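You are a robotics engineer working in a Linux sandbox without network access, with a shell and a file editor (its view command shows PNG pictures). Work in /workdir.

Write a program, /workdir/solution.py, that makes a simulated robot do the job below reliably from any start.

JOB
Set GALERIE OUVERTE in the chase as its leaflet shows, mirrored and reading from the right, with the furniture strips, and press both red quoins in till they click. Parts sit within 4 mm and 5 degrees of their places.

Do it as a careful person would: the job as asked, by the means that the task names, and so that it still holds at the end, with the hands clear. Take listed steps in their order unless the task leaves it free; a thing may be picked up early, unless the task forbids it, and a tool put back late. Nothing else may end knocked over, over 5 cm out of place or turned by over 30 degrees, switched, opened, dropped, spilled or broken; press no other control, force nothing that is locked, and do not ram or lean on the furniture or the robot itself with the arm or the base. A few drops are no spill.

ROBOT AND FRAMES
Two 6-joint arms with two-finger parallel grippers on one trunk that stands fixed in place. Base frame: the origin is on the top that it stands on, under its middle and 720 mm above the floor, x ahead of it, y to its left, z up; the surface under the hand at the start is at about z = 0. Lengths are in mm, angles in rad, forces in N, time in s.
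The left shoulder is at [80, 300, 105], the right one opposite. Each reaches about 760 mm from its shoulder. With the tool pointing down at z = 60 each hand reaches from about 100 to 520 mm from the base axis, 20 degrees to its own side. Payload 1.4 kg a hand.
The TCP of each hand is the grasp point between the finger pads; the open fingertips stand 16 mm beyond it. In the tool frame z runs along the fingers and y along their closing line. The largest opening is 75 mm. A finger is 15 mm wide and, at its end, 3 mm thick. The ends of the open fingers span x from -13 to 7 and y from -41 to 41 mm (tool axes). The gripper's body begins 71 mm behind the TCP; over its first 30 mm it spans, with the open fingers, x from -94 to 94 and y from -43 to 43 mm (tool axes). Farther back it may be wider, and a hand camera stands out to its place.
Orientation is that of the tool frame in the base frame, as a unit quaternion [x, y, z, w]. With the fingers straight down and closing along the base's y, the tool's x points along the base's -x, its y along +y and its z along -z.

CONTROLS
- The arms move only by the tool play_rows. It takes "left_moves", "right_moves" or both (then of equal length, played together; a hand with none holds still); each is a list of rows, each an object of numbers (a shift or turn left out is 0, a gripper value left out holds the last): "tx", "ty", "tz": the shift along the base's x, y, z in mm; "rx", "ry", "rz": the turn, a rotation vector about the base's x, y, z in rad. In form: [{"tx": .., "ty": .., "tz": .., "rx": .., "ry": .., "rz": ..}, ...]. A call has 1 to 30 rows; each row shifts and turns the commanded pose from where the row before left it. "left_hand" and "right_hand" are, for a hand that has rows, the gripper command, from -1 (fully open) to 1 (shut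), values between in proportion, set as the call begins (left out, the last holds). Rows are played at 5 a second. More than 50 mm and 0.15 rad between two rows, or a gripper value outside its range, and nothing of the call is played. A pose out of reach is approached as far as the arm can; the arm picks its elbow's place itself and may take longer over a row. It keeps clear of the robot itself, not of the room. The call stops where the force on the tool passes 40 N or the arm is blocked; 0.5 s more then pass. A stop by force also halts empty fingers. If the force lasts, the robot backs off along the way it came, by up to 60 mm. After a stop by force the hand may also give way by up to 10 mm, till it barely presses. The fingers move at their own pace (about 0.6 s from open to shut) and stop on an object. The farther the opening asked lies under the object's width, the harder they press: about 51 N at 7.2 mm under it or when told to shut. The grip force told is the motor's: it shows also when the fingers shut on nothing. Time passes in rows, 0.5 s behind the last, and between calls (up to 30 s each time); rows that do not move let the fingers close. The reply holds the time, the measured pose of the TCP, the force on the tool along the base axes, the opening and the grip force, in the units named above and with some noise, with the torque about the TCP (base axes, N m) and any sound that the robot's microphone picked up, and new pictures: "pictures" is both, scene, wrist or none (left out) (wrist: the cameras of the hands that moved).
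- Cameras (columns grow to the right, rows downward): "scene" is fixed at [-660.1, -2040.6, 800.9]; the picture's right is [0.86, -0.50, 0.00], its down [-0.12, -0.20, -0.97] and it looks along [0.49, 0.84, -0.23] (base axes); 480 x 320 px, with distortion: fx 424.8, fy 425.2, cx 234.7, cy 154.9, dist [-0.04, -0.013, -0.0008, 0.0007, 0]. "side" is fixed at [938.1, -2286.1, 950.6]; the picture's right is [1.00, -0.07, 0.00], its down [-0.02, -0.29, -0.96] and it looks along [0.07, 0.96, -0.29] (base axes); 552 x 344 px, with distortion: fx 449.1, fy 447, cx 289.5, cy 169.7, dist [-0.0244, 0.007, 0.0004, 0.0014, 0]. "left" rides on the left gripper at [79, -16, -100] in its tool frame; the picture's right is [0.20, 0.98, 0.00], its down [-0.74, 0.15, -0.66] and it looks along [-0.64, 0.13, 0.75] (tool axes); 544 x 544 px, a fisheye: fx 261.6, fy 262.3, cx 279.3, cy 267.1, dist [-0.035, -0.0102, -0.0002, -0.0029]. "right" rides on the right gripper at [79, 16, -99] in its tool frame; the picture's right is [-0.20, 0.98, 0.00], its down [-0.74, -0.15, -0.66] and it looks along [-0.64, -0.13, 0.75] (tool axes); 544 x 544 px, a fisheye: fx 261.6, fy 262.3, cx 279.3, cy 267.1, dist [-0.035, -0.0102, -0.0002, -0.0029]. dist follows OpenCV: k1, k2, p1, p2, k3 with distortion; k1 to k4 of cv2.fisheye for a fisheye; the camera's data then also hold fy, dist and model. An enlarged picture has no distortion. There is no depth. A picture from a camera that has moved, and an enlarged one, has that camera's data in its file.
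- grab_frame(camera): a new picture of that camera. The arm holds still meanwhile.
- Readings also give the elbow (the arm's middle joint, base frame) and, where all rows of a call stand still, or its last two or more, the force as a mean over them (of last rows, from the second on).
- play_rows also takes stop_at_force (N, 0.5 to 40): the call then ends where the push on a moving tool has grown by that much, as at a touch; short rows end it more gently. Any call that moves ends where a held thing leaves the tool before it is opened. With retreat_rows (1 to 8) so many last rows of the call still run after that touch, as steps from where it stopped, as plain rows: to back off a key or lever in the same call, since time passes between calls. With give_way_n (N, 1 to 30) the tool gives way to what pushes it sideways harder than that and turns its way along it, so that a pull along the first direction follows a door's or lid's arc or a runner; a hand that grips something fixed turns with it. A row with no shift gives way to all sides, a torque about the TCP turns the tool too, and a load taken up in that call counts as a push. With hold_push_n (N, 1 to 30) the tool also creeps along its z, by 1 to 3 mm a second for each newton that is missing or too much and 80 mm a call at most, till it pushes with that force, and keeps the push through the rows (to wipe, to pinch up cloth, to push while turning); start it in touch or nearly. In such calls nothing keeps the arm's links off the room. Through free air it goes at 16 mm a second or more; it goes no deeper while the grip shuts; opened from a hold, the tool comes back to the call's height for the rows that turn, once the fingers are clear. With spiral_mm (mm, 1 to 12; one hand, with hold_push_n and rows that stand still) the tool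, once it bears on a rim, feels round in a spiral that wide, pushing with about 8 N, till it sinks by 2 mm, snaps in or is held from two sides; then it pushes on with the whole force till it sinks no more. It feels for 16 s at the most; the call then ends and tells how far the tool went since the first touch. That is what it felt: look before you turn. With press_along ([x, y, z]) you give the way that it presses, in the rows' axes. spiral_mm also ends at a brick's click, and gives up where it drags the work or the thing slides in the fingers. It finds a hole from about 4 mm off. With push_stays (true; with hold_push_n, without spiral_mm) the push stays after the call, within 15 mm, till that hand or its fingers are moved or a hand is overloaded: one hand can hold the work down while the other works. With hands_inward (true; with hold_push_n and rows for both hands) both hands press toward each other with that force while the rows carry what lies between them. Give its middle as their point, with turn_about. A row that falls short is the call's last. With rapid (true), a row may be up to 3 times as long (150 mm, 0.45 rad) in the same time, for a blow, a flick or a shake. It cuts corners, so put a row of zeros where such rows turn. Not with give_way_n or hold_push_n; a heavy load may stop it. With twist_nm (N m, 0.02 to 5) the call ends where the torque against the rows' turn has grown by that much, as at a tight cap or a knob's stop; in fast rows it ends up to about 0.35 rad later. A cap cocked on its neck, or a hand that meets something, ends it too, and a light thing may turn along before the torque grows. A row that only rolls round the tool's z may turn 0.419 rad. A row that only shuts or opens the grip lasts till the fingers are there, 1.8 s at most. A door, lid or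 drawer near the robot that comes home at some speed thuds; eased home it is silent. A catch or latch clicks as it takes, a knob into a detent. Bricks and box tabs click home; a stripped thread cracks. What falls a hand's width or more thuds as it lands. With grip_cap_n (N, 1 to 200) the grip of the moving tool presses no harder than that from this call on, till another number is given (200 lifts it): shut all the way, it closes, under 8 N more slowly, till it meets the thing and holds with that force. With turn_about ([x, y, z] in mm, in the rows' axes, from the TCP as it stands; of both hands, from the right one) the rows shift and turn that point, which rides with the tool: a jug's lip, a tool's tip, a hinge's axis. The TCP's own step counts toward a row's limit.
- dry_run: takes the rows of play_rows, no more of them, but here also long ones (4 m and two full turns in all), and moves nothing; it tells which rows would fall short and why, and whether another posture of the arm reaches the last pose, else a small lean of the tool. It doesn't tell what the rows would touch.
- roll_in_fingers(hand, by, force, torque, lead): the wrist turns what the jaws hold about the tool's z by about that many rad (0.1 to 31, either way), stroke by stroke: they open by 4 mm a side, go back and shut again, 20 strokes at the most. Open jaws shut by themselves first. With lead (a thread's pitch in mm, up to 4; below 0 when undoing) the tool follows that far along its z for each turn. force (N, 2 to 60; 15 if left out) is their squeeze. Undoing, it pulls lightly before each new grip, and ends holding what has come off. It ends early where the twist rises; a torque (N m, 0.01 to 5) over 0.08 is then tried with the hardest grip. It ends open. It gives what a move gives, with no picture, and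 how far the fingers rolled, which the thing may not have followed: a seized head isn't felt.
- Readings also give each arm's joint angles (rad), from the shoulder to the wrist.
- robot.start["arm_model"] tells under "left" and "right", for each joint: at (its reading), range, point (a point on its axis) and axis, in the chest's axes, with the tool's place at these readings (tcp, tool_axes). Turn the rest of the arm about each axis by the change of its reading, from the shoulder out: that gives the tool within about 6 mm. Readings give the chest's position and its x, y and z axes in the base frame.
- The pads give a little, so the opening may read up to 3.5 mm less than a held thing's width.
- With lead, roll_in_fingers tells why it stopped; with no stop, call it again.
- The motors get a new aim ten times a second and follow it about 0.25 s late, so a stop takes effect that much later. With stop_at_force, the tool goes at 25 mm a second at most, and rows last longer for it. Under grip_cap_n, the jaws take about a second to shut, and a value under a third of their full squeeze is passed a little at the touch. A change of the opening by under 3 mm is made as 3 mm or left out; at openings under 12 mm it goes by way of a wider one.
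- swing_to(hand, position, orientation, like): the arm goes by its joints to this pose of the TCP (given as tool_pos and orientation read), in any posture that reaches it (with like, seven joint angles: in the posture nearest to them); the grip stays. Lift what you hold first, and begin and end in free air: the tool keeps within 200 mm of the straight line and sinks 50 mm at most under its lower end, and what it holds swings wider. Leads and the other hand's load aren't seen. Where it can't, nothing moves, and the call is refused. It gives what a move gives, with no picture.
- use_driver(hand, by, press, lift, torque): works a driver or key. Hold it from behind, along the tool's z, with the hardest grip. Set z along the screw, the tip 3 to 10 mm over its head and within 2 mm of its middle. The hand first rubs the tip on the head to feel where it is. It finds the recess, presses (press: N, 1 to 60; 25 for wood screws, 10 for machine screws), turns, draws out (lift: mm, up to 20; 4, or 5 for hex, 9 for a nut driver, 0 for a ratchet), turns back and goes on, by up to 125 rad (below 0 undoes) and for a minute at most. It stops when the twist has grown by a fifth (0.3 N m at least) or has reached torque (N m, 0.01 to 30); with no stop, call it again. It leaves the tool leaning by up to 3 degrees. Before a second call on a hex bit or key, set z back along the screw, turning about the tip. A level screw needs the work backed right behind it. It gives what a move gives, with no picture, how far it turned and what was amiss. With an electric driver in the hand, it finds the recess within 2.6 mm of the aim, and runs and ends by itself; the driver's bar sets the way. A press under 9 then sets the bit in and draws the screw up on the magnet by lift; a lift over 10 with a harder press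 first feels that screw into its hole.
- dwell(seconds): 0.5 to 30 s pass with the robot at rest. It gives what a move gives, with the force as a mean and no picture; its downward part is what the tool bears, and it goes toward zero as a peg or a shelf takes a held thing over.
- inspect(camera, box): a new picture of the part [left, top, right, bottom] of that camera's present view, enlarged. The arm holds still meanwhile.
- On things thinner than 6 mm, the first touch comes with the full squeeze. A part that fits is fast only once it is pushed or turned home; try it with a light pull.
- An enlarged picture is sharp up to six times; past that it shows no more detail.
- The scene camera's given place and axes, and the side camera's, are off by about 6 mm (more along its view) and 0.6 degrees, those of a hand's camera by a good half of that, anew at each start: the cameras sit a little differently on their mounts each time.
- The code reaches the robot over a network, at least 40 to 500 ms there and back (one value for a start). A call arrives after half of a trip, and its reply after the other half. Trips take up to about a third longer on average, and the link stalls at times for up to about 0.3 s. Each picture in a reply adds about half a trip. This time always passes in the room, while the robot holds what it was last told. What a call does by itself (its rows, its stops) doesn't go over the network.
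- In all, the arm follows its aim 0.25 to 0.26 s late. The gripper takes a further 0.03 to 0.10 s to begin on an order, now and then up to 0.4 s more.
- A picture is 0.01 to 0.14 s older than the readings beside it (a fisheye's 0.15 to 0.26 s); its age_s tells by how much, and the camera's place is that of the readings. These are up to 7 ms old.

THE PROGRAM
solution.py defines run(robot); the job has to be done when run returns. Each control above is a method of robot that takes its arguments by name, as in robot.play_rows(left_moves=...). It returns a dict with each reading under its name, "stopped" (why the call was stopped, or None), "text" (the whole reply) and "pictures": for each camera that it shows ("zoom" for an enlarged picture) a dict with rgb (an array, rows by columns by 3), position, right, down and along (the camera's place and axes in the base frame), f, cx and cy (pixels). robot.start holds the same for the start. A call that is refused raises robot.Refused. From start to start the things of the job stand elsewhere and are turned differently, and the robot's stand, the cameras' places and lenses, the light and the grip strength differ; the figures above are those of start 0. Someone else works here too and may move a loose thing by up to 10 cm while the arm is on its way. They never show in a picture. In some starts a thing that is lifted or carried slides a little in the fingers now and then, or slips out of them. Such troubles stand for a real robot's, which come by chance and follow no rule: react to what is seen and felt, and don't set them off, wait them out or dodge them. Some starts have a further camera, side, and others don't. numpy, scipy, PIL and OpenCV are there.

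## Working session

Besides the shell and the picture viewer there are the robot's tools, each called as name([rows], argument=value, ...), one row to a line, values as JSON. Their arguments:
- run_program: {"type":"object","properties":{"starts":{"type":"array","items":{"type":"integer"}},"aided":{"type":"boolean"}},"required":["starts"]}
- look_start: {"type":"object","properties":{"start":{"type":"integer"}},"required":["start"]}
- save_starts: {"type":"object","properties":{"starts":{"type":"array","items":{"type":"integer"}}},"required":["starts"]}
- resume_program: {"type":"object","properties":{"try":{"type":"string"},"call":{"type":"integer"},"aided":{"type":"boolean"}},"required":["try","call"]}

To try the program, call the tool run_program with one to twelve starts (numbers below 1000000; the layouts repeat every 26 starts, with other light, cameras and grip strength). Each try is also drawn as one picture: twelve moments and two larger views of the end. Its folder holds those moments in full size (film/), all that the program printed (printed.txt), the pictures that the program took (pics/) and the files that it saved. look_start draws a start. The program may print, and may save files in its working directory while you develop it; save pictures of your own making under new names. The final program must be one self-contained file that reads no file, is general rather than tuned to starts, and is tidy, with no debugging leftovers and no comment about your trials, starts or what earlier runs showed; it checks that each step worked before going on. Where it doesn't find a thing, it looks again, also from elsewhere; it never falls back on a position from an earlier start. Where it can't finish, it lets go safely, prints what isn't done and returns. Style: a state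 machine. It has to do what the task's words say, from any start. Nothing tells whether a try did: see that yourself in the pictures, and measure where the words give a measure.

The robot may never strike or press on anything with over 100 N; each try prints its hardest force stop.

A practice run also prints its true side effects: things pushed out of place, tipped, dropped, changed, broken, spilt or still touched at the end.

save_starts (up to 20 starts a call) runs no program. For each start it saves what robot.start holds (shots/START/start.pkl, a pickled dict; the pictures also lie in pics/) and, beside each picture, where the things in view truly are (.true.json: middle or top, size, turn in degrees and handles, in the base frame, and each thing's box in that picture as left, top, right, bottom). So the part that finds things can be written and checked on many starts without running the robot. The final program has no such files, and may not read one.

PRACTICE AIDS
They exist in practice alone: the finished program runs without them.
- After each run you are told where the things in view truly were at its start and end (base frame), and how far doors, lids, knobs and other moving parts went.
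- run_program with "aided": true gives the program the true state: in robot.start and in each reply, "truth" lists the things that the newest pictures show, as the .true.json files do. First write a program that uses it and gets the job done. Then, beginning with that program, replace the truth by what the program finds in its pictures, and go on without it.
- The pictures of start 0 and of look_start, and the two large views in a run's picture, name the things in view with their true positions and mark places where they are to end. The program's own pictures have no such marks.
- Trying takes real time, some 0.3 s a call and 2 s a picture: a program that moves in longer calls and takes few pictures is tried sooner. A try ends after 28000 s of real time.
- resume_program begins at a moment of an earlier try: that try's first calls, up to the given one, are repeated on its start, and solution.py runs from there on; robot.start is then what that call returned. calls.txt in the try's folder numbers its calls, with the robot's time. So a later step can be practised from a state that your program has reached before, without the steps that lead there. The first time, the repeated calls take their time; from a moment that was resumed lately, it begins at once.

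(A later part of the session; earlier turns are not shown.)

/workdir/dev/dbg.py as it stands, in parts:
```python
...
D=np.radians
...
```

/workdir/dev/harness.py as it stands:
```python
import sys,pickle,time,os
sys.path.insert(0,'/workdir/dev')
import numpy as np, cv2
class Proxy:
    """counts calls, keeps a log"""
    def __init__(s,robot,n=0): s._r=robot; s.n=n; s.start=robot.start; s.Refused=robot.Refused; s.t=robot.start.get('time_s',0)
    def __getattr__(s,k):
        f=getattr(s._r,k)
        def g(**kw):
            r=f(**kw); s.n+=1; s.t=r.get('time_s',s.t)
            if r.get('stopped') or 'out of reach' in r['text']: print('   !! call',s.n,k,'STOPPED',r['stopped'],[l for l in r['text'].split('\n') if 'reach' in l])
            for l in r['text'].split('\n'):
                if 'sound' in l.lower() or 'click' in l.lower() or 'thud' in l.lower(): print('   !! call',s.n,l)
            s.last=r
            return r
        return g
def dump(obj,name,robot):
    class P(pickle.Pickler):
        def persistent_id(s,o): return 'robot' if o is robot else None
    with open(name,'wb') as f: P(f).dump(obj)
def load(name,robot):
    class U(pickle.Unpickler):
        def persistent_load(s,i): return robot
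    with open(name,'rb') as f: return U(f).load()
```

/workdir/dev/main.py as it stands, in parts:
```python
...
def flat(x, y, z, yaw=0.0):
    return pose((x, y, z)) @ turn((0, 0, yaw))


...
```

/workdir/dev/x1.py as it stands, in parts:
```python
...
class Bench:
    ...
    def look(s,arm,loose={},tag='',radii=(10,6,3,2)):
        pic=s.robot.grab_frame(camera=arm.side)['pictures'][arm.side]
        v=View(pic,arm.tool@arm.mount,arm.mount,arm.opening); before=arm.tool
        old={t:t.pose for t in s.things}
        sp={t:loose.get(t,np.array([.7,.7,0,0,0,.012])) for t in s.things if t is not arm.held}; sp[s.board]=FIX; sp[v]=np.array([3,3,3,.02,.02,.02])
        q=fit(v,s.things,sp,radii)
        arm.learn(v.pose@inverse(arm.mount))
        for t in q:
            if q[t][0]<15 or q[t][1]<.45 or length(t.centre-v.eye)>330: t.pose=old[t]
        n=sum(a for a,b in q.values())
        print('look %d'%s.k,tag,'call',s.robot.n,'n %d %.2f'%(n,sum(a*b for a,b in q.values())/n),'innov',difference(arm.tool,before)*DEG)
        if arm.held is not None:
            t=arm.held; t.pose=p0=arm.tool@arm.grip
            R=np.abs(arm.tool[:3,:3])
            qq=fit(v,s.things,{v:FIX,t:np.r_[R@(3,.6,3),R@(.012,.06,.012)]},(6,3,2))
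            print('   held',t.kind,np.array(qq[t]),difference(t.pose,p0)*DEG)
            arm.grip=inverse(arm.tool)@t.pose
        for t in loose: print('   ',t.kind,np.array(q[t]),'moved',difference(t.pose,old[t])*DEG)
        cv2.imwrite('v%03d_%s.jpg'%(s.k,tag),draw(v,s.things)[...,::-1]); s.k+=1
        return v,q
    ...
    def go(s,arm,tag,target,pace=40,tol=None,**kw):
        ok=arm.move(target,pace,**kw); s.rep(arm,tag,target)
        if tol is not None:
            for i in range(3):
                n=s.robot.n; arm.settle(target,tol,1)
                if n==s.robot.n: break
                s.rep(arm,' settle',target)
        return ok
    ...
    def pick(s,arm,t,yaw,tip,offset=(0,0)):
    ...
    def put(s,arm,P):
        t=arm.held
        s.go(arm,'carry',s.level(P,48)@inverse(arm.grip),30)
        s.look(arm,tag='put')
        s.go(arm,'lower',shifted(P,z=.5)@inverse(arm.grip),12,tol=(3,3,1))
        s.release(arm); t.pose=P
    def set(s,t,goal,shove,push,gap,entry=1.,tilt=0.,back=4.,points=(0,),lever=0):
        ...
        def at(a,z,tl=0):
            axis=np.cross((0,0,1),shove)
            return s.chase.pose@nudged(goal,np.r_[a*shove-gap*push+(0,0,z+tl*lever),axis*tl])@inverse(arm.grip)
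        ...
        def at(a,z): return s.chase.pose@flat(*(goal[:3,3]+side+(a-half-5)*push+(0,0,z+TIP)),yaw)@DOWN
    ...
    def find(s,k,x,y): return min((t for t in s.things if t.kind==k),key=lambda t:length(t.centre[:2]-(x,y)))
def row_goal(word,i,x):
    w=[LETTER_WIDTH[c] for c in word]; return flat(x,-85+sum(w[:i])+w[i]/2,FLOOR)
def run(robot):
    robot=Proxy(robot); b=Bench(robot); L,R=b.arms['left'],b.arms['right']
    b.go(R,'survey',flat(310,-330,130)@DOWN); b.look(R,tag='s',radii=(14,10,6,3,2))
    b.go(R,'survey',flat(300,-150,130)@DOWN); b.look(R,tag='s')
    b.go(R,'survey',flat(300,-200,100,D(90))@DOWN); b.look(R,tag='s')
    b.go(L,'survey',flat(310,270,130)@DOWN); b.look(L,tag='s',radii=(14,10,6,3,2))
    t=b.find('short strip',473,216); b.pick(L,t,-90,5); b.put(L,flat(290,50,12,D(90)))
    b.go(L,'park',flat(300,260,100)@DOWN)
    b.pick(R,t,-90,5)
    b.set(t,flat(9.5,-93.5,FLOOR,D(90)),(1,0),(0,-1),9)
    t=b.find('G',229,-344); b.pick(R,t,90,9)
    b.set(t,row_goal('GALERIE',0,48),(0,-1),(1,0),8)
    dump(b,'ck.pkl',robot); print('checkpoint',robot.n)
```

View /tmp/m.png

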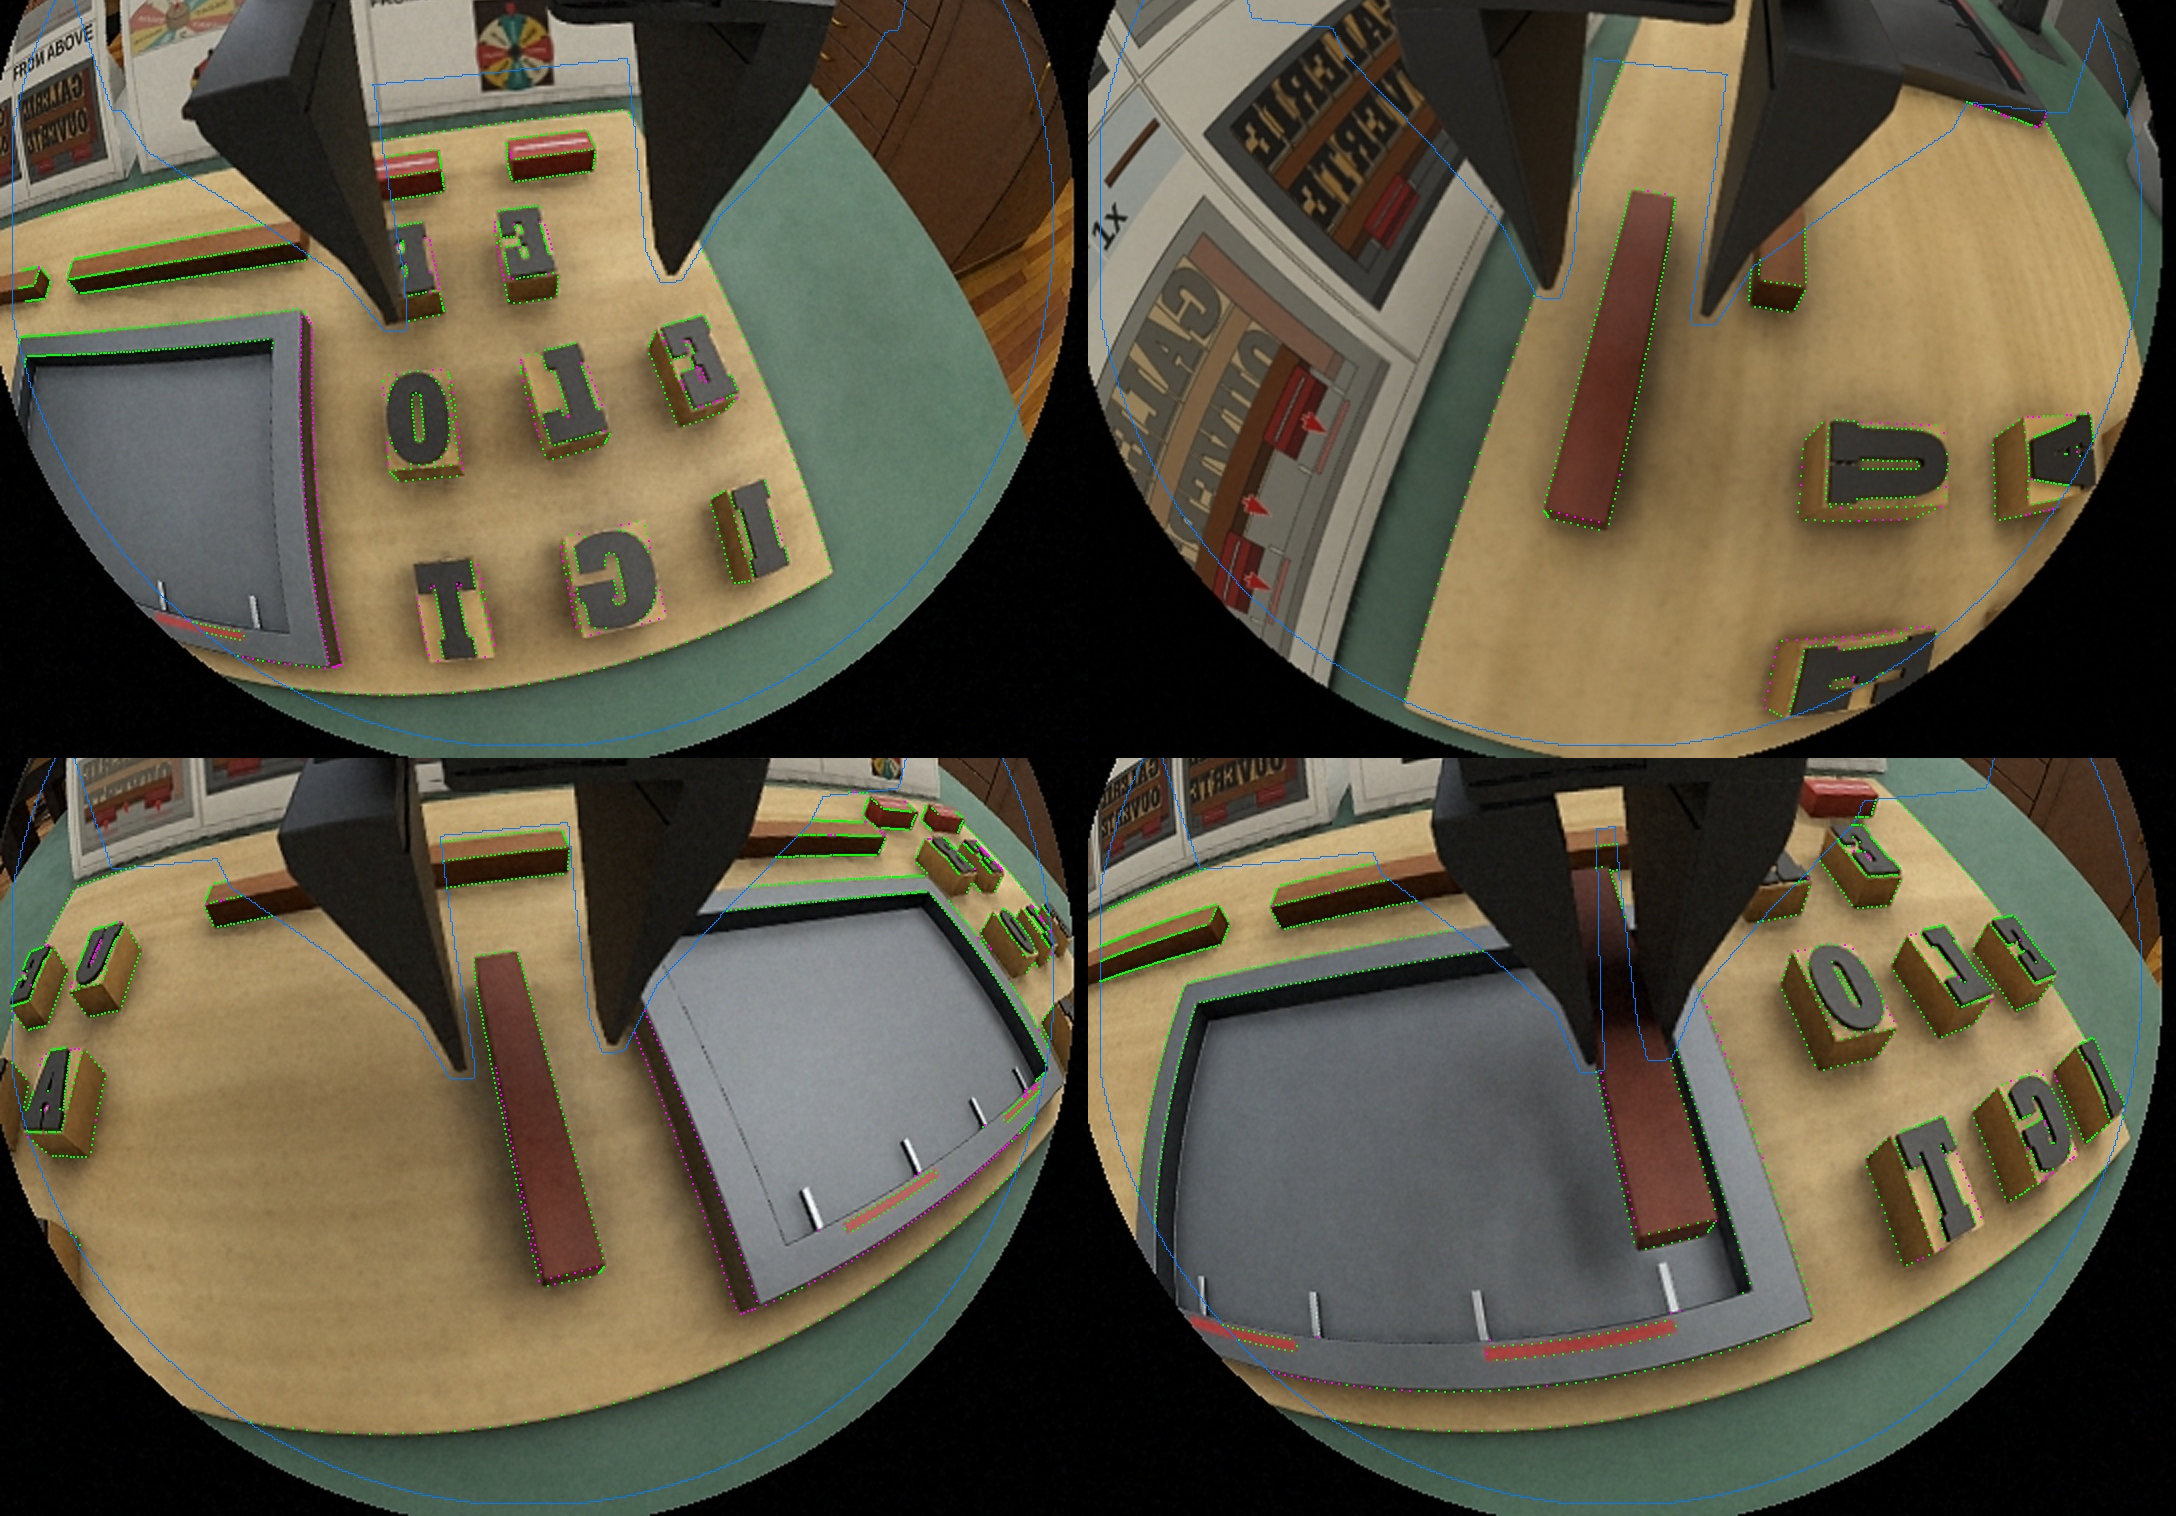

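```bash
cd /workdir/dev; python3 - <<'E'
s=open('x1.py').read()
s=s.replace("        q=fit(v,s.things,sp,radii)\n","        pickle.dump(dict(pic=pic,pose=v.pose,mount=arm.mount,opening=arm.opening,things=[(t.kind,t.pose,sp.get(t)) for t in s.things],tag=tag,side=arm.side,read=arm.read,joints=arm.joints),open('l%03d.pkl'%s.k,'wb'))\n        q=fit(v,s.things,sp,radii)\n")
s=s[:s.index('def run(robot)')]+'''def ferry(b,t,P,yaw=-90,tip=7,side='left'):
    A=b.arms[side]; b.pick(A,t,yaw,tip); b.put(A,P)
    if side=='left': b.go(A,'park',flat(300,260,100)@DOWN)
def letter(b,word,i,x,at):
    R=b.arms['right']; print('=====',word[i],i); t=b.find(word[i],*at)
    if at[1]>0: ferry(b,t,flat(270,60,12))
    elif at[1]<-400: ferry(b,t,flat(229,-344,12),side='right')
    b.pick(R,t,90,9)
    b.set(t,row_goal(word,i,x),(0,-1),(1,0),8,entry=15.5 if i==6 else 1.)
def strip(b,at,x):
    R=b.arms['right']; print('===== strip'); t=b.find('long strip',*at)
    if at[1]>0: ferry(b,t,flat(295,45,12,D(90)),tip=5); b.pick(R,t,-90,5)
    else: b.pick(R,t,90,5)
    b.set(t,flat(x,8,FLOOR),(0,-1),(1,0),9,entry=12.5,tilt=D(3),points=(0,))
def quoin(b,at,y):
    R=b.arms['right']; print('===== quoin'); t=b.find('quoin',*at)
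    b.pick(R,t,0,10)
    b.set(t,flat(-58.3,y,FLOOR),(1,0),(0,-1),0,entry=14,tilt=D(6),back=3)
def first(b):
    L,R=b.arms['left'],b.arms['right']
    b.go(R,'survey',flat(310,-330,130)@DOWN); b.look(R,tag='s',radii=(14,10,6,3,2))
    b.go(R,'survey',flat(300,-150,130)@DOWN); b.look(R,tag='s')
    b.go(R,'survey',flat(300,-200,100,D(90))@DOWN); b.look(R,tag='s')
    b.go(L,'survey',flat(310,270,130)@DOWN); b.look(L,tag='s',radii=(14,10,6,3,2))
    t=b.find('short strip',473,216); ferry(b,t,flat(290,50,12,D(90)),tip=5)
    b.pick(R,t,-90,5)
    b.set(t,flat(9.5,-93.5,FLOOR,D(90)),(1,0),(0,-1),9)
STEPS=[first]
STEPS+=[lambda b,i=i,at=at:letter(b,'GALERIE',i,48,at) for i,at in enumerate([(229,-344),(307,251),(309,-344),(389,-344),(227,251),(229,-404),(387,316)])]
STEPS+=[lambda b:strip(b,(423,-134),18.5)]
STEPS+=[lambda b,i=i,at=at:letter(b,'OUVERTE',i,-11,at) for i,at in enumerate([(308,-284),(387,251),(227,316),(307,316),(388,-284),(228,-284),(309,-404)])]
STEPS+=[lambda b:strip(b,(423,96),-40.5),lambda b:quoin(b,(459,-284),-55),lambda b:quoin(b,(459,-374),55)]
def run(robot,ck=None,n=0,lo=0,hi=99):
    robot=Proxy(robot,n); b=load(ck,robot) if ck else Bench(robot)
    for i,f in list(enumerate(STEPS))[lo:hi]:
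        f(b); dump(b,'ck%02d.pkl'%(i+1),robot); print('checkpoint',i+1,'call',robot.n)
'''
open('x1.py','w').write(s)
E
python3 -c "import x1"
```

```text
(no output)
```

run_program(starts=[0])

```text
start 0: the program crashed; ended at 761 s after 574 calls; force stops 0; side effects: furniture is still touched; picture: runs/011_start0/film.png
truly, at the start (base frame, mm): iron chase middle [288.0, -114.0, 20.0], turned -90.0 degrees; letter g block middle [229.0, -344.0, 24.0], turned -93.0 degrees; letter a block middle [307.0, 251.0, 24.0], turned -90.0 degrees; letter l block middle [309.0, -344.0, 24.0], turned -87.0 degrees; letter e block middle [389.0, -344.0, 24.0], turned -91.0 degrees; letter r block middle [227.0, 251.0, 24.0], turned -88.0 degrees; letter i block middle [229.0, -404.0, 24.0], turned -92.0 degrees; letter e block middle [387.0, 316.0, 24.0], turned -89.0 degrees; long furniture strip middle [423.0, 96.0, 20.0], turned -90.0 degrees; letter o block middle [308.0, -284.0, 24.0], turned -92.0 degrees; letter u block middle [387.0, 251.0, 24.0], turned -89.0 degrees; letter v block middle [227.0, 316.0, 24.0], turned -93.0 degrees; letter e block middle [307.0, 316.0, 24.0], turned -90.0 degrees; letter r block middle [388.0, -284.0, 24.0], turned -87.0 degrees; letter t block middle [228.0, -284.0, 24.0], turned -91.0 degrees; letter e block middle [309.0, -404.0, 24.0], turned -88.0 degrees
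truly, at the end (base frame, mm): iron chase middle [288.0, -114.0, 20.0], turned -90.0 degrees; letter g block middle [336.0, -184.0, 27.0], turned -90.0 degrees; letter a block middle [336.0, -152.0, 27.0], turned -90.0 degrees; letter l block middle [336.0, -123.0, 27.0], turned -90.0 degrees; letter e block middle [336.0, -98.0, 27.0], turned -90.0 degrees; letter r block middle [257.0, 115.0, 24.0], turned -88.0 degrees; letter i block middle [336.0, -47.0, 27.0], turned -90.0 degrees; letter e block middle [332.0, 189.0, 24.0], turned -89.0 degrees; long furniture strip middle [332.0, 62.0, 54.0], turned -26.0 degrees; letter o block middle [277.0, -185.0, 27.0], turned -90.0 degrees; letter u block middle [277.0, -157.0, 27.0], turned -90.0 degrees; letter v block middle [259.0, 27.0, 24.0], turned 123.0 degrees; letter e block middle [280.0, 254.0, 24.0], turned -93.0 degrees; letter r block middle [277.0, -84.0, 27.0], turned -90.0 degrees; letter t block middle [277.0, -57.0, 27.0], turned -90.0 degrees; letter e block middle [277.0, -34.0, 27.0], turned -90.0 degrees
-1.12   0.55   1.78 -26.45] aim-read [0. 0. 0.] F [ 2.9 -1.1  1.1] w 16.0
look 87 put call 572 n 1121 0.07 innov [-0.19 -0.04 -0.15  0.09  0.12 -0.07]
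   held long strip [120.72   0.98] [ 0.22  0.09 -1.34 -0.13 -0.7  -0.08]
   !! call 573 play_rows STOPPED None ['left hand out of reach, approached as far as the arm can: row 1 (row 1: the arm would meet the other arm; short by 10.0 mm and 0.087 rad)']
  lower     c573 err [ 36.47  16.4   32.81   0.64   1.2  -26.6 ] aim-read [0. 0. 0.] F [ 1.9 -1.5  0.3] w 16.0
Traceback (most recent call last):
  File "/workdir/dev/x1.py", line 131, in run
    f(b); dump(b,'ck%02d.pkl'%(i+1),robot); print('checkpoint',i+1,'call',robot.n)
    ~^^^
  File "/workdir/dev/x1.py", line 127, in <lambda>
    STEPS+=[lambda b:strip(b,(423,96),-40.5),lambda b:quoin(b,(459,-284),-55),lambda b:quoin(b,(459,-374),55)]
                     ~~~~~^^^^^^^^^^^^^^^^^^
  File "/workdir/dev/x1.py", line 107, in strip
    if at[1]>0: ferry(b,t,flat(295,45,12,D(90)),tip=5); b.pick(R,t,-90,5)
                ~~~~~^^^^^^^^^^^^^^^^^^^^^^^^^^^^^^^^^
  File "/workdir/dev/x1.py", line 97, in ferry
    A=b.arms[side]; b.pick(A,t,yaw,tip); b.put(A,P)
                                         ~~~~~^^^^^
  File "/workdir/dev/x1.py", line 62, in put
    s.go(arm,'lower',shifted(P,z=.5)@inverse(arm.grip),12,tol=(3,3,1))
    ~~~~^^^^^^^^^^^^^^^^^^^^^^^^^^^^^^^^^^^^^^^^^^^^^^^^^^^^^^^^^^^^^^
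  File "/workdir/dev/x1.py", line 38, in go
    n=s.robot.n; arm.settle(target,tol,1)
                 ~~~~~~~~~~^^^^^^^^^^^^^^
  File "/workdir/dev/main.py", line 627, in settle
    if not self.play([nudged(self.aim, np.clip(missing, -6, 6))] * 2):
           ~~~~~~~~~^^^^^^^^^^^^^^^^^^^^^^^^^^^^^^^^^^^^^^^^^^^^^^^^^
  File "/workdir/dev/main.py", line 605, in play
    self.take(self.robot.play_rows(**{self.side + "_moves": rows}, **options))
              ~~~~~~~~~~~~~~~~~~~~^^^^^^^^^^^^^^^^^^^^^^^^^^^^^^^^^^^^^^^^^^^
  File "/workdir/dev/harness.py", line 10, in g
    r=f(**kw); s.n+=1; s.t=r.get('time_s',s.t)
Refused: row 1 steps farther than a row can; nothing moved
```

```bash
cd /workdir/runs/011_start0; grep -E "=====|!!|FINAL|^look|checkpoint" printed.txt | cut -c1-200 | head -120
```

```text
look 0 s call 2 n 1533 0.82 innov [ 1.95 -1.18  0.03 -0.92  0.13  0.05]
look 1 s call 4 n 1796 0.92 innov [ 3.09  0.97 -1.6  -0.91 -0.62 -0.43]
look 2 s call 6 n 1195 0.80 innov [-2.49 -0.43  0.95 -0.28 -0.64 -0.05]
look 3 s call 8 n 1143 0.87 innov [-1.2  -1.04 -1.59 -0.42  0.04 -0.18]
look 4 pickshort call 11 n 586 0.87 innov [ 0.12  0.45 -2.7  -0.89  0.91 -0.03]
look 5 put call 17 n 1081 0.85 innov [ 0.19  1.16 -1.41  0.73 -0.53 -0.12]
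look 6 pickshort call 25 n 1384 0.83 innov [-0.58  0.18 -4.2  -0.91 -0.14  0.01]
look 7 setshort call 31 n 1466 0.95 innov [-1.75  0.52 -0.13 -0.19  0.06 -0.01]
look 8 rel call 39 n 1550 0.93 innov [ 0.46 -0.73  0.12  0.05 -0.19 -0.11]
look 9 done call 46 n 1603 0.96 innov [-0.01 -0.1  -0.23  0.02 -0.05 -0.04]
   FINAL short strip [ 0.06 -0.04 -2.31  1.15 -0.63  0.21]
checkpoint 1 call 46
===== G 0
look 10 pickG call 49 n 1136 0.84 innov [ 0.5   0.6  -0.39  0.18 -0.35  0.  ]
look 11 setG call 55 n 1171 0.76 innov [ 0.02 -0.05  0.22  0.   -0.18 -0.01]
look 12 rel call 62 n 1188 0.75 innov [-0.65  1.17  0.02 -0.    0.03  0.22]
look 13 done call 69 n 1379 0.75 innov [ 0.76 -1.49  0.26  0.11 -0.05 -0.31]
   FINAL G [ 0.02  0.5   0.39 -0.58  0.22  0.04]
checkpoint 2 call 69
===== A 1
look 14 pickA call 72 n 793 0.87 innov [ 1.21  0.44  0.1  -0.2  -0.06 -0.  ]
look 15 put call 78 n 416 0.88 innov [ 0.1   0.92  0.61  0.27 -0.05 -0.07]
look 16 pickA call 85 n 628 0.98 innov [ 0.    0.26 -0.42  0.32 -0.41 -0.16]
look 17 setA call 93 n 1074 0.91 innov [-0.95  1.49  0.   -0.07 -0.11  0.24]
look 18 rel call 103 n 1190 0.88 innov [ 0.35 -0.95  0.01  0.02  0.03 -0.18]
look 19 done call 110 n 1305 0.90 innov [ 0.6  -0.04  0.24  0.16 -0.09 -0.04]
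   FINAL A [ 0.32  0.8  -0.45 -0.98  0.21  0.13]
checkpoint 3 call 110
===== L 2
look 20 pickL call 113 n 1048 0.83 innov [-0.15  0.64 -0.23 -0.03  0.14 -0.16]
look 21 setL call 121 n 1051 0.92 innov [ 0.56 -0.39  0.16  0.2  -0.15 -0.1 ]
look 22 rel call 129 n 1144 0.89 innov [-0.2   0.04  0.11 -0.05 -0.02 -0.03]
look 23 done call 136 n 1187 0.96 innov [-0.06  0.25 -0.18  0.03 -0.03  0.07]
   FINAL L [ 0.28  1.04 -0.57  0.05  0.39  0.34]
checkpoint 4 call 136
===== E 3
look 24 pickE call 139 n 884 0.86 innov [ 0.39  0.74 -0.79 -0.12  0.29 -0.05]
look 25 setE call 145 n 1080 0.92 innov [ 0.31 -0.2  -0.03  0.05 -0.16 -0.06]
look 26 rel call 152 n 1141 0.88 innov [-1.01  0.81 -0.11 -0.03  0.02  0.19]
look 27 done call 159 n 1279 0.94 innov [ 0.64 -0.21 -0.02  0.02  0.09 -0.21]
   FINAL E [ 0.19  0.92 -0.26 -0.16  0.02  0.47]
checkpoint 5 call 159
===== R 4
look 28 pickR call 162 n 660 0.90 innov [ 0.17 -0.3  -1.13 -0.26 -0.27 -0.05]
   !! call 169 play_rows STOPPED None ['left hand out of reach, approached as far as the arm can: row 6 (row 6: the arm would meet the other arm; short by 23.0 mm and 0.0 rad)']
look 29 put call 170 n 431 0.87 innov [ 0.25 -0.56  0.82  0.19 -0.21 -0.1 ]
   !! call 171 play_rows STOPPED None ['left hand out of reach, approached as far as the arm can: row 1 (row 1: the arm would meet the other arm; short by 10.0 mm and 0.0 rad)']
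   !! call 172 play_rows STOPPED None ['left hand out of reach, approached as far as the arm can: row 1 (row 1: the arm would meet the other arm; short by 11.0 mm and 0.017 rad)']
   !! call 173 play_rows STOPPED None ['left hand out of reach, approached as far as the arm can: row 1 (row 1: the arm would meet the other arm; short by 10.0 mm and 0.017 rad)']
   !! call 174 play_rows STOPPED None ['left hand out of reach, approached as far as the arm can: row 1 (row 1: the arm would meet the other arm; short by 9.0 mm and 0.017 rad)']
look 30 pickR call 180 n 605 0.83 innov [ 0.26  0.19 -0.5   0.31 -0.32  0.03]
look 31 setR call 187 n 1047 0.93 innov [-1.14  0.99  0.13 -0.08  0.1   0.14]
look 32 rel call 197 n 1028 0.89 innov [ 1.08 -0.52  0.02  0.08 -0.12 -0.19]
look 33 done call 204 n 1195 0.93 innov [-0.12 -0.21  0.08  0.06  0.08  0.01]
   FINAL R [-0.   -0.01  0.    0.    0.    0.03]
checkpoint 6 call 204
===== I 5
look 34 pickI call 207 n 430 0.95 innov [-1.07  1.06  0.42 -0.59  0.36  0.13]
look 35 put call 213 n 631 0.76 innov [-0.09 -1.17 -0.15 -0.16  0.05 -0.3 ]
look 36 pickI call 220 n 826 0.83 innov [ 0.64 -0.01 -0.4   0.09 -0.05 -0.06]
look 37 setI call 226 n 972 0.83 innov [ 0.39 -0.3   0.33  0.04 -0.17 -0.1 ]
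look 38 rel call 234 n 994 0.84 innov [-0.52  0.69 -0.55  0.    0.12  0.13]
look 39 done call 241 n 1175 0.87 innov [ 0.36 -0.36  0.06  0.    0.03 -0.15]
   FINAL I [ 0.11  1.68 -0.27 -0.51  0.84  0.7 ]
checkpoint 7 call 241
===== E 6
look 40 pickE call 244 n 620 0.71 innov [ 1.22 -1.32 -0.39 -0.26  0.37 -0.32]
   !! call 251 play_rows STOPPED None ['left hand out of reach, approached as far as the arm can: row 5 (row 5: the arm would meet the other arm; short by 4.0 mm and 0.0 rad)']
look 41 put call 252 n 346 0.80 innov [-0.03  0.45  0.52  0.07 -0.18  0.15]
   !! call 253 play_rows STOPPED None ['left hand out of reach, approached as far as the arm can: row 1 (row 1: the arm would meet the other arm; short by 12.0 mm and 0.0 rad)']
   !! call 254 play_rows STOPPED None ['left hand out of reach, approached as far as the arm can: row 1 (row 1: the arm would meet the other arm; short by 9.0 mm and 0.017 rad)']
   !! call 255 play_rows STOPPED None ['left hand out of reach, approached as far as the arm can: row 1 (row 1: the arm would meet the other arm; short by 12.0 mm and 0.017 rad)']
   !! call 256 play_rows STOPPED None ['left hand out of reach, approached as far as the arm can: row 1 (row 1: the arm would meet the other arm; short by 9.0 mm and 0.017 rad)']
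   !! call 258 play_rows STOPPED None ['left hand out of reach, approached as far as the arm can: row 1 (row 1: the arm would meet the other arm; short by 4.0 mm and 0.0 rad)']
look 42 pickE call 262 n 759 0.76 innov [ 0.14  0.22 -0.29  0.14 -0.23  0.04]
look 43 setE call 269 n 1030 0.84 innov [-1.39  1.07 -0.07 -0.    0.19  0.2 ]
look 44 rel call 281 n 999 0.79 innov [ 1.61 -0.85  0.06 -0.02 -0.16 -0.26]
look 45 done call 289 n 1162 0.84 innov [-0.15  0.1   0.18 -0.04  0.14 -0.02]
   FINAL E [-0.13 -0.    0.    0.    0.    0.07]
checkpoint 8 call 289
===== strip
look 46 picklong  call 292 n 1232 0.78 innov [-0.25  0.42 -0.28  0.05  0.26  0.21]
look 47 setlong  call 300 n 919 0.89 innov [ 0.17 -1.29  0.42 -0.18 -0.05 -0.22]
look 48 rel call 309 n 1115 0.86 innov [-0.23  1.7  -0.99  0.29 -0.18  0.28]
look 49 done call 316 n 1083 0.86 innov [ 0.68 -0.76  0.58 -0.11  0.25 -0.22]
   FINAL long strip [-0.2  -0.54 -1.16  0.28  0.48  0.5 ]
checkpoint 9 call 316
===== O 0
look 50 pickO call 319 n 1086 0.85 innov [-0.14  0.07  0.22 -0.03  0.19  0.2 ]
look 51 setO call 327 n 981 0.68 innov [ 0.42 -0.64  0.05 -0.09 -0.09 -0.21]
look 52 rel call 333 n 978 0.71 innov [-0.21  0.45  0.15  0.15 -0.04  0.16]
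look 53 done call 339 n 1077 0.73 innov [-0.09  0.01  0.09  0.02 -0.03  0.06]
   FINAL O [ 0.05  0.38  0.98 -0.07 -0.04 -0.13]
checkpoint 10 call 339
===== U 1
look 54 pickU call 342 n 505 0.74 innov [ 0.62 -0.03 -0.16 -0.11  0.16  0.  ]
   !! call 349 play_rows STOPPED None ['left hand out of reach, approached as far as the arm can: row 9 (row 9: the arm would meet the other arm; short by 8.0 mm and 0.0 rad)']
look 55 put call 350 n 450 0.86 innov [ 0.03 -0.09  0.3   0.28  0.05  0.13]
   !! call 351 play_rows STOPPED None ['left hand out of reach, approached as far as the arm can: row 1 (row 1: the arm would meet the other arm; short by 8.0 mm and 0.0 rad)']
   !! call 352 play_rows STOPPED None ['left hand out of reach, approached as far as the arm can: row 1 (row 1: the arm would meet the other arm; short by 8.0 mm and 0.017 rad)']
   !! call 353 play_rows STOPPED None ['left hand out of reach, approached as far as the arm can: row 1 (row 1: the arm would meet the other arm; short by 10.0 mm and 0.017 rad)']
   !! call 354 play_rows STOPPED None ['left hand out of reach, approached as far as the arm can: row 1 (row 1: the arm would meet the other arm; short by 8.0 mm and 0.017 rad)']
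   !! call 356 play_rows STOPPED None ['left hand out of reach, approached as far as the arm can: row 1 (row 1: the arm would meet the other arm; short by 3.0 mm and 0.0 rad)']
look 56 pickU call 360 n 764 0.74 innov [ 0.39 -0.37 -0.11  0.05 -0.06 -0.04]
look 57 setU call 367 n 1002 0.92 innov [-0.82  0.7   0.4   0.02  0.13  0.25]
look 58 rel call 376 n 985 0.87 innov [ 0.84 -0.2  -0.29 -0.02 -0.19 -0.15]
look 59 done call 384 n 1107 0.87 innov [ 0.79 -0.24 -0.09  0.09 -0.02 -0.24]
   FINAL U [-0.01 -0.35 -0.   -0.   -0.    0.08]
checkpoint 11 call 384
===== V 2
look 60 pickV call 387 n 429 0.65 innov [ 0.5  -0.18  0.95 -0.06  0.06 -0.21]
   !! call 392 play_rows STOPPED stopped in row 9 (right hand): the arm was blocked (forearm on the other arm); the commanded pose is now the measured one ['left hand out of reach, approached as far a
look 61 put call 393 n 434 0.89 innov [-0.17  0.13  0.35  0.09  0.07 -0.02]
   !! call 394 play_rows STOPPED None ['left hand out of reach, approached as far as the arm can: row 2 (row 2: the arm would meet the other arm; short by 6.0 mm and 0.0 rad)']
   !! call 395 play_rows STOPPED None ['left hand out of reach, approached as far as the arm can: row 1 (row 1: the arm would meet the other arm; short by 10.0 mm and 0.017 rad)']
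   !! call 396 play_rows STOPPED None ['left hand out of reach, approached as far as the arm can: row 1 (row 1: the arm would meet the other arm; short by 11.0 mm and 0.0 rad)']
   !! call 397 play_rows STOPPED None ['left hand out of reach, approached as far as the arm can: row 1 (row 1: the arm would meet the other arm; short by 10.0 mm and 0.0 rad)']
look 62 pickV call 403 n 772 0.71 innov [ 0.48 -0.34 -0.07  0.14 -0.09 -0.04]
look 63 setV call 411 n 1187 0.80 innov [-1.24  1.06  0.73 -0.19  0.05  0.12]
look 64 rel call 421 n 1059 0.87 innov [ 1.11 -0.57 -0.47  0.25  0.   -0.03]
```

```bash
cd /workdir/runs/011_start0; awk '/===== strip/{c++} c==1' printed.txt | head -36; echo; awk '/===== E 6/{c++} c==2' printed.txt | sed -n '18,60p' | cut -c1-160; grep -n -i -E "sound|thud|click" printed.txt | head
```

```text
===== strip
  up        c290 err [ 0.21  1.68  0.15 -0.08  0.08  0.08] aim-read [-0.22 -1.66 -0.19] F [-2.8 -4.5 -3.2] w 0.0
  hover     c291 err [-2.59  2.18  2.59 -0.08  0.02 -0.06] aim-read [ 2.55 -2.12 -2.64] F [-4.5 -1.1 -1.5] w 39.1
look 46 picklong  call 292 n 1232 0.78 innov [-0.25  0.42 -0.28  0.05  0.26  0.21]
    long strip [260.26   0.87] moved [-0.21 -0.48 -0.   -0.    0.    0.17]
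  down      c293 err [-1.97  3.05  2.51 -0.05  0.28 -0.03] aim-read [ 1.92 -2.98 -2.57] F [ 0.5 -0.1  0.4] w 39.1
   settle   c294 err [ 0.4  -1.05 -2.21 -0.06 -0.05 -0.03] aim-read [ 1.59 -2.04 -0.29] F [0.1 1.4 0.5] w 39.1
   settle   c295 err [ 0.1  -0.84 -2.11 -0.06 -0.05 -0.03] aim-read [ 1.49 -1.19  1.83] F [-1.8 -0.4 -0.6] w 39.1
   settle   c296 err [ 0.98 -0.43 -0.01  0.18  0.04  0.14] aim-read [ 0.49 -0.75  1.84] F [-0.8 -0.2 -0.9] w 39.1
  shut      c297 err [ 1.18 -0.23 -0.09  0.02 -0.12  0.21] aim-read [ 0.29 -0.95  1.94] F [1.  0.7 0.4] w 16.0
  lift      c298 err [ 1.14  1.1  -2.71 -0.05 -0.04 -0.02] aim-read [-1.12 -1.11  2.7 ] F [-1.4 -0.6 -0.8] w 16.0
  carry     c299 err [ 1.31  1.55 -2.7  -0.9   0.27  0.37] aim-read [-1.3  -1.53  2.6 ] F [2.7 1.  0.6] w 16.0
look 47 setlong  call 300 n 919 0.89 innov [ 0.17 -1.29  0.42 -0.18 -0.05 -0.22]
   held long strip [125.56   0.62] [ 0.39  0.71 -1.78  0.24  0.61 -0.1 ]
  above     c301 err [ 0.92  2.76 -2.12 -0.57  0.28 -0.04] aim-read [-0.92 -2.73  2.  ] F [3.  2.2 1.1] w 16.0
   settle   c302 err [-0.67 -0.37 -0.85 -0.32  0.2  -0.2 ] aim-read [-0.24 -2.39  2.92] F [3.1 2.8 0.8] w 16.0
  entry     c303 err [ 0.32  1.8   1.36 -0.24 -0.04  0.04] aim-read [-0.37 -1.75 -1.38] F [-0.6 -0.4  0.6] w 16.0
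   settle   c304 err [-0.53 -0.24 -0.97 -0.41  0.28  0.05] aim-read [ 0.21 -1.55 -0.44] F [0.3 0.7 0. ] w 16.0
  shove     c305 err [ 0.74  3.18 -2.39 -0.43  0.11 -0.03] aim-read [-0.74 -3.15  2.31] F [1.4 1.5 0.3] w 16.0
  drop      c306 err [-0.49  3.42  0.41  0.57  0.34  0.08] aim-read [ 0.48 -3.42 -0.45] F [-0.9 -1.4  0.3] w 16.0
   part rel goal [-9.62  0.15 -0.58  0.57  0.34  0.08]
  open      c307 err [0. 0. 0. 0. 0. 0.] aim-read [ 0.88 -3.22 -0.15] F [0.6 0.3 0.6] w 22.0
  out       c308 err [-0.29 -1.26 -3.44 -0.41  0.55 -0.25] aim-read [0.37 1.2  3.36] F [-6.7 -3.6 -3.2] w 22.0
look 48 rel call 309 n 1115 0.86 innov [-0.23  1.7  -0.99  0.29 -0.18  0.28]
    long strip [195.19   0.75] moved [-0.44 -0.44 -0.    0.   -0.    0.07]
   part rel goal [-10.1   -0.26  -0.     0.     0.     0.14]
  pabove    c310 err [ 0.47 -0.18 -1.66 -0.41  0.5  -0.03] aim-read [-0.44  0.15  1.58] F [-3.2 -3.7 -1.9] w 0.0
  pdown     c311 err [ 1.66  0.94  1.91 -0.01  0.11 -0.04] aim-read [-1.7  -0.92 -1.92] F [-0.1 -0.3  2.1] w 0.0
   settle   c312 err [-0.69 -0.68 -0.77 -0.41  0.35 -0.04] aim-read [-0.96 -0.26 -1.23] F [ 1.  -0.1  0.2] w 0.0
  push      c313 err [-2.09  1.96 -0.08 -0.25  0.44 -0.11] aim-read [ 2.07 -1.91 -0.05] F [-2.2 -1.4  0. ] w 0.0
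  pback     c314 err [ 1.28  1.5  -1.83 -0.32  0.51  0.05] aim-read [-1.25 -1.5   1.73] F [ 1.9  1.2 -1.5] w 0.0
  pup       c315 err [ 0.53  0.87 -2.53 -0.38  0.41 -0.03] aim-read [-0.5  -0.88  2.42] F [ 0.2  0.6 -1.5] w 0.0
look 49 done call 316 n 1083 0.86 innov [ 0.68 -0.76  0.58 -0.11  0.25 -0.22]
    long strip [85.48  0.53] moved [-0.18 -0.46 -1.16  0.28  0.48  0.46]
   FINAL long strip [-0.2  -0.54 -1.16  0.28  0.48  0.5 ]
checkpoint 9 call 316

  out       c532 err [ 0.7  -1.76 -4.28  0.15 -0.48  0.01] aim-read [-0.71  1.7   4.31] F [ 1.4  1.2 -0.5] w 47.5
  up        c533 err [ 1.2  -2.05 -3.83 -0.   -0.31 -0.  ] aim-read [-1.2   2.01  3.87] F [-0.6  0.6 -1.5] w 47.5
  hover     c534 err [ 2.86 -2.05 -3.09 -0.05  0.52 -0.21] aim-read [-2.82  1.97  3.07] F [0.1 1.9 0.9] w 64.2
look 82 pickE call 535 n 553 0.85 innov [ 0.09 -0.05  0.14 -0.04  0.05 -0.33]
    E [120.04   0.95] moved [ 0.91 -1.6  -0.   -0.   -0.    0.1 ]
  down      c536 err [-0.95 -1.87  0.4  -0.2   0.5   0.1 ] aim-read [ 0.95  1.8  -0.47] F [0.  1.6 1.2] w 64.2
   settle   c537 err [ 0.35 -1.24 -1.22 -0.11  0.1   0.18] aim-read [0.6  3.07 0.82] F [ 2.1  0.2 -0.2] w 64.2
   settle   c538 err [ 0.27  0.31 -1.22 -0.17  0.17  0.02] aim-read [0.34 2.81 2.04] F [-0.1 -1.1 -0.2] w 64.2
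   settle   c539 err [-0.13  0.19 -1.34 -0.01  0.17 -0.14] aim-read [0.48 2.6  3.36] F [ 1.2  0.3 -1.2] w 64.2
  shut      c540 err [ 0.28  0.7  -1.07  0.16  0.17 -0.21] aim-read [0.08 2.1  3.06] F [-1.3 -0.7  0.4] w 41.4
  lift      c541 err [ 1.47 -0.91 -1.85 -0.11  0.73  0.09] aim-read [-1.43  0.9   1.79] F [-4.3 -3.1 -4. ] w 41.4
  carry     c542 err [ 2.82 -2.85 -1.66 -0.06  0.4  -0.1 ] aim-read [-2.74  2.77  1.69] F [-3.8 -5.  -2.1] w 41.4
look 83 setE call 543 n 1291 0.69 innov [ 0.85  0.37  0.24  0.07 -0.08 -0.07]
   held E [72.1   0.92] [ 0.08  1.05 -0.77 -0.75  0.04 -0.16]
  above     c544 err [ 2.06 -3.14 -2.39 -0.75  0.68 -0.03] aim-read [-1.98  3.07  2.32] F [1.1 1.4 0.2] w 41.4
   settle   c545 err [ 0.71 -0.4  -1.31 -0.09  0.2   0.05] aim-read [-2.73  3.51  3.71] F [ 1.9  1.  -1. ] w 41.4
  entry     c546 err [ 1.25 -1.99 -1.07 -0.34  0.45 -0.27] aim-read [-1.19  1.94  1.04] F [-1.6 -1.5  0. ] w 41.4
   settle   c547 err [ 1.14 -0.28 -1.46 -0.1   0.2   0.21] aim-read [-2.34  2.23  2.5 ] F [ 0.   0.4 -0.2] w 41.4
   settle   c548 err [ 0.02 -0.17 -1.66 -0.1   0.2   0.21] aim-read [-2.38  2.41  4.16] F [ 0.7  2.4 -0.3] w 41.4
   settle   c549 err [-0.1   0.16 -1.27 -0.24  0.05 -0.12] aim-read [-2.3   2.28  5.42] F [ 0.5  0.2 -0.5] w 41.4
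  shove     c550 err [ 1.44 -0.67 -3.   -0.52  0.59  0.06] aim-read [-1.37  0.62  2.89] F [1.3 0.2 0.3] w 41.4
  drop      c551 err [ 0.31 -1.29  0.83 -0.36  0.44  0.06] aim-read [-0.28  1.27 -0.88] F [ 0.7 -0.3  0.4] w 41.4
   part rel goal [-7.88 -4.95 -0.17 -0.36  0.44  0.06]
  open      c552 err [0. 0. 0. 0. 0. 0.] aim-read [-0.28  1.27 -0.28] F [0.8 0.4 1.2] w 47.1
  out       c553 err [ 0.86 -1.04 -4.02 -0.41  0.55 -0.08] aim-read [-0.78  0.99  3.95] F [-0.5  0.4 -1.4] w 47.1
look 84 rel call 554 n 1325 0.63 innov [-1.56  0.87 -0.14  0.02  0.07  0.24]
    E [72.34  0.84] moved [-1.14 -0.57 -0.   -0.   -0.    0.05]
   part rel goal [-9.05 -5.75  0.    0.    0.    0.14]
  pabove    c555 err [ 1.44 -3.46 -2.37 -0.57  0.96  0.3 ] aim-read [-1.34  3.37  2.28] F [4.6 5.1 0.5] w 0.0
  pdown     c556 err [ 1.79 -1.85  1.57 -0.02  0.74  0.22] aim-read [-1.77  1.81 -1.58] F [0.8 0.  1. ] w 0.0
   settle   c557 err [ 1.08  0.87 -0.33 -0.07  0.02 -0.2 ] aim-read [-2.85  0.97 -1.25] F [ 0.7 -0.1  1.3] w 0.0
  push      c558 err [-3.14 -0.98 -0.75 -0.01  1.45 -0.08] aim-read [3.18 0.95 0.58] F [-7.3 -5.9 -0.6] w 0.0
  pback     c559 err [ 1.54 -1.97 -3.89 -0.55  1.21 -0.1 ] aim-read [-1.43  1.88  3.76] F [1.8 2.1 0.4] w 0.0
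  pup       c560 err [ 1.74 -2.41 -4.63 -0.39  1.03 -0.09] aim-read [-1.59  2.29  4.52] F [-0.1  0.3 -2.3] w 0.0
look 85 done call 561 n 1468 0.64 innov [ 0.61 -0.44 -0.13  0.06  0.16 -0.18]
    E [70.98  0.55] moved [ 0.59 -3.15 -1.1   1.14 -0.08  0.54]
   FINAL E [ 0.68 -3.23 -1.1   1.14 -0.08  0.55]
checkpoint 16 call 561
===== strip
  up        c562 err [-1.29 -0.14  0.95 -0.12  0.11  0.01] aim-read [ 1.3   0.11 -0.93] F [-1.9  0.9  0.3] w 46.7
  hover     c563 err [-0.23  1.9  -0.84 -0.2  -0.03  0.45] aim-read [ 0.18 -1.93  0.85] F [-2.5  1.7 -2. ] w 38.8
look 86 picklong  call 564 n 511 0.58 innov [-0.5   1.57 -0.11 -0.21 -0.01  0.05]
    long strip [205.45   0.87] moved [-0.88 -0.06  0.   -0.    0.   -0.06]
```

```bash
cd /workdir/runs/011_start0; ls v08* v049*; python3 -c "
import cv2,numpy as np,glob
I=[cv2.imread(glob.glob('v%03d*'%f)[0])[330:] for f in (49,83,84,85)]
cv2.imwrite('/tmp/m.png',np.vstack([np.hstack(I[:2]),np.hstack(I[2:])]))"
```

```text
v049_done.jpg
v080_pickE.jpg
v081_put.jpg
v082_pickE.jpg
v083_setE.jpg
v084_rel.jpg
v085_done.jpg
v086_picklong .jpg
v087_put.jpg
```

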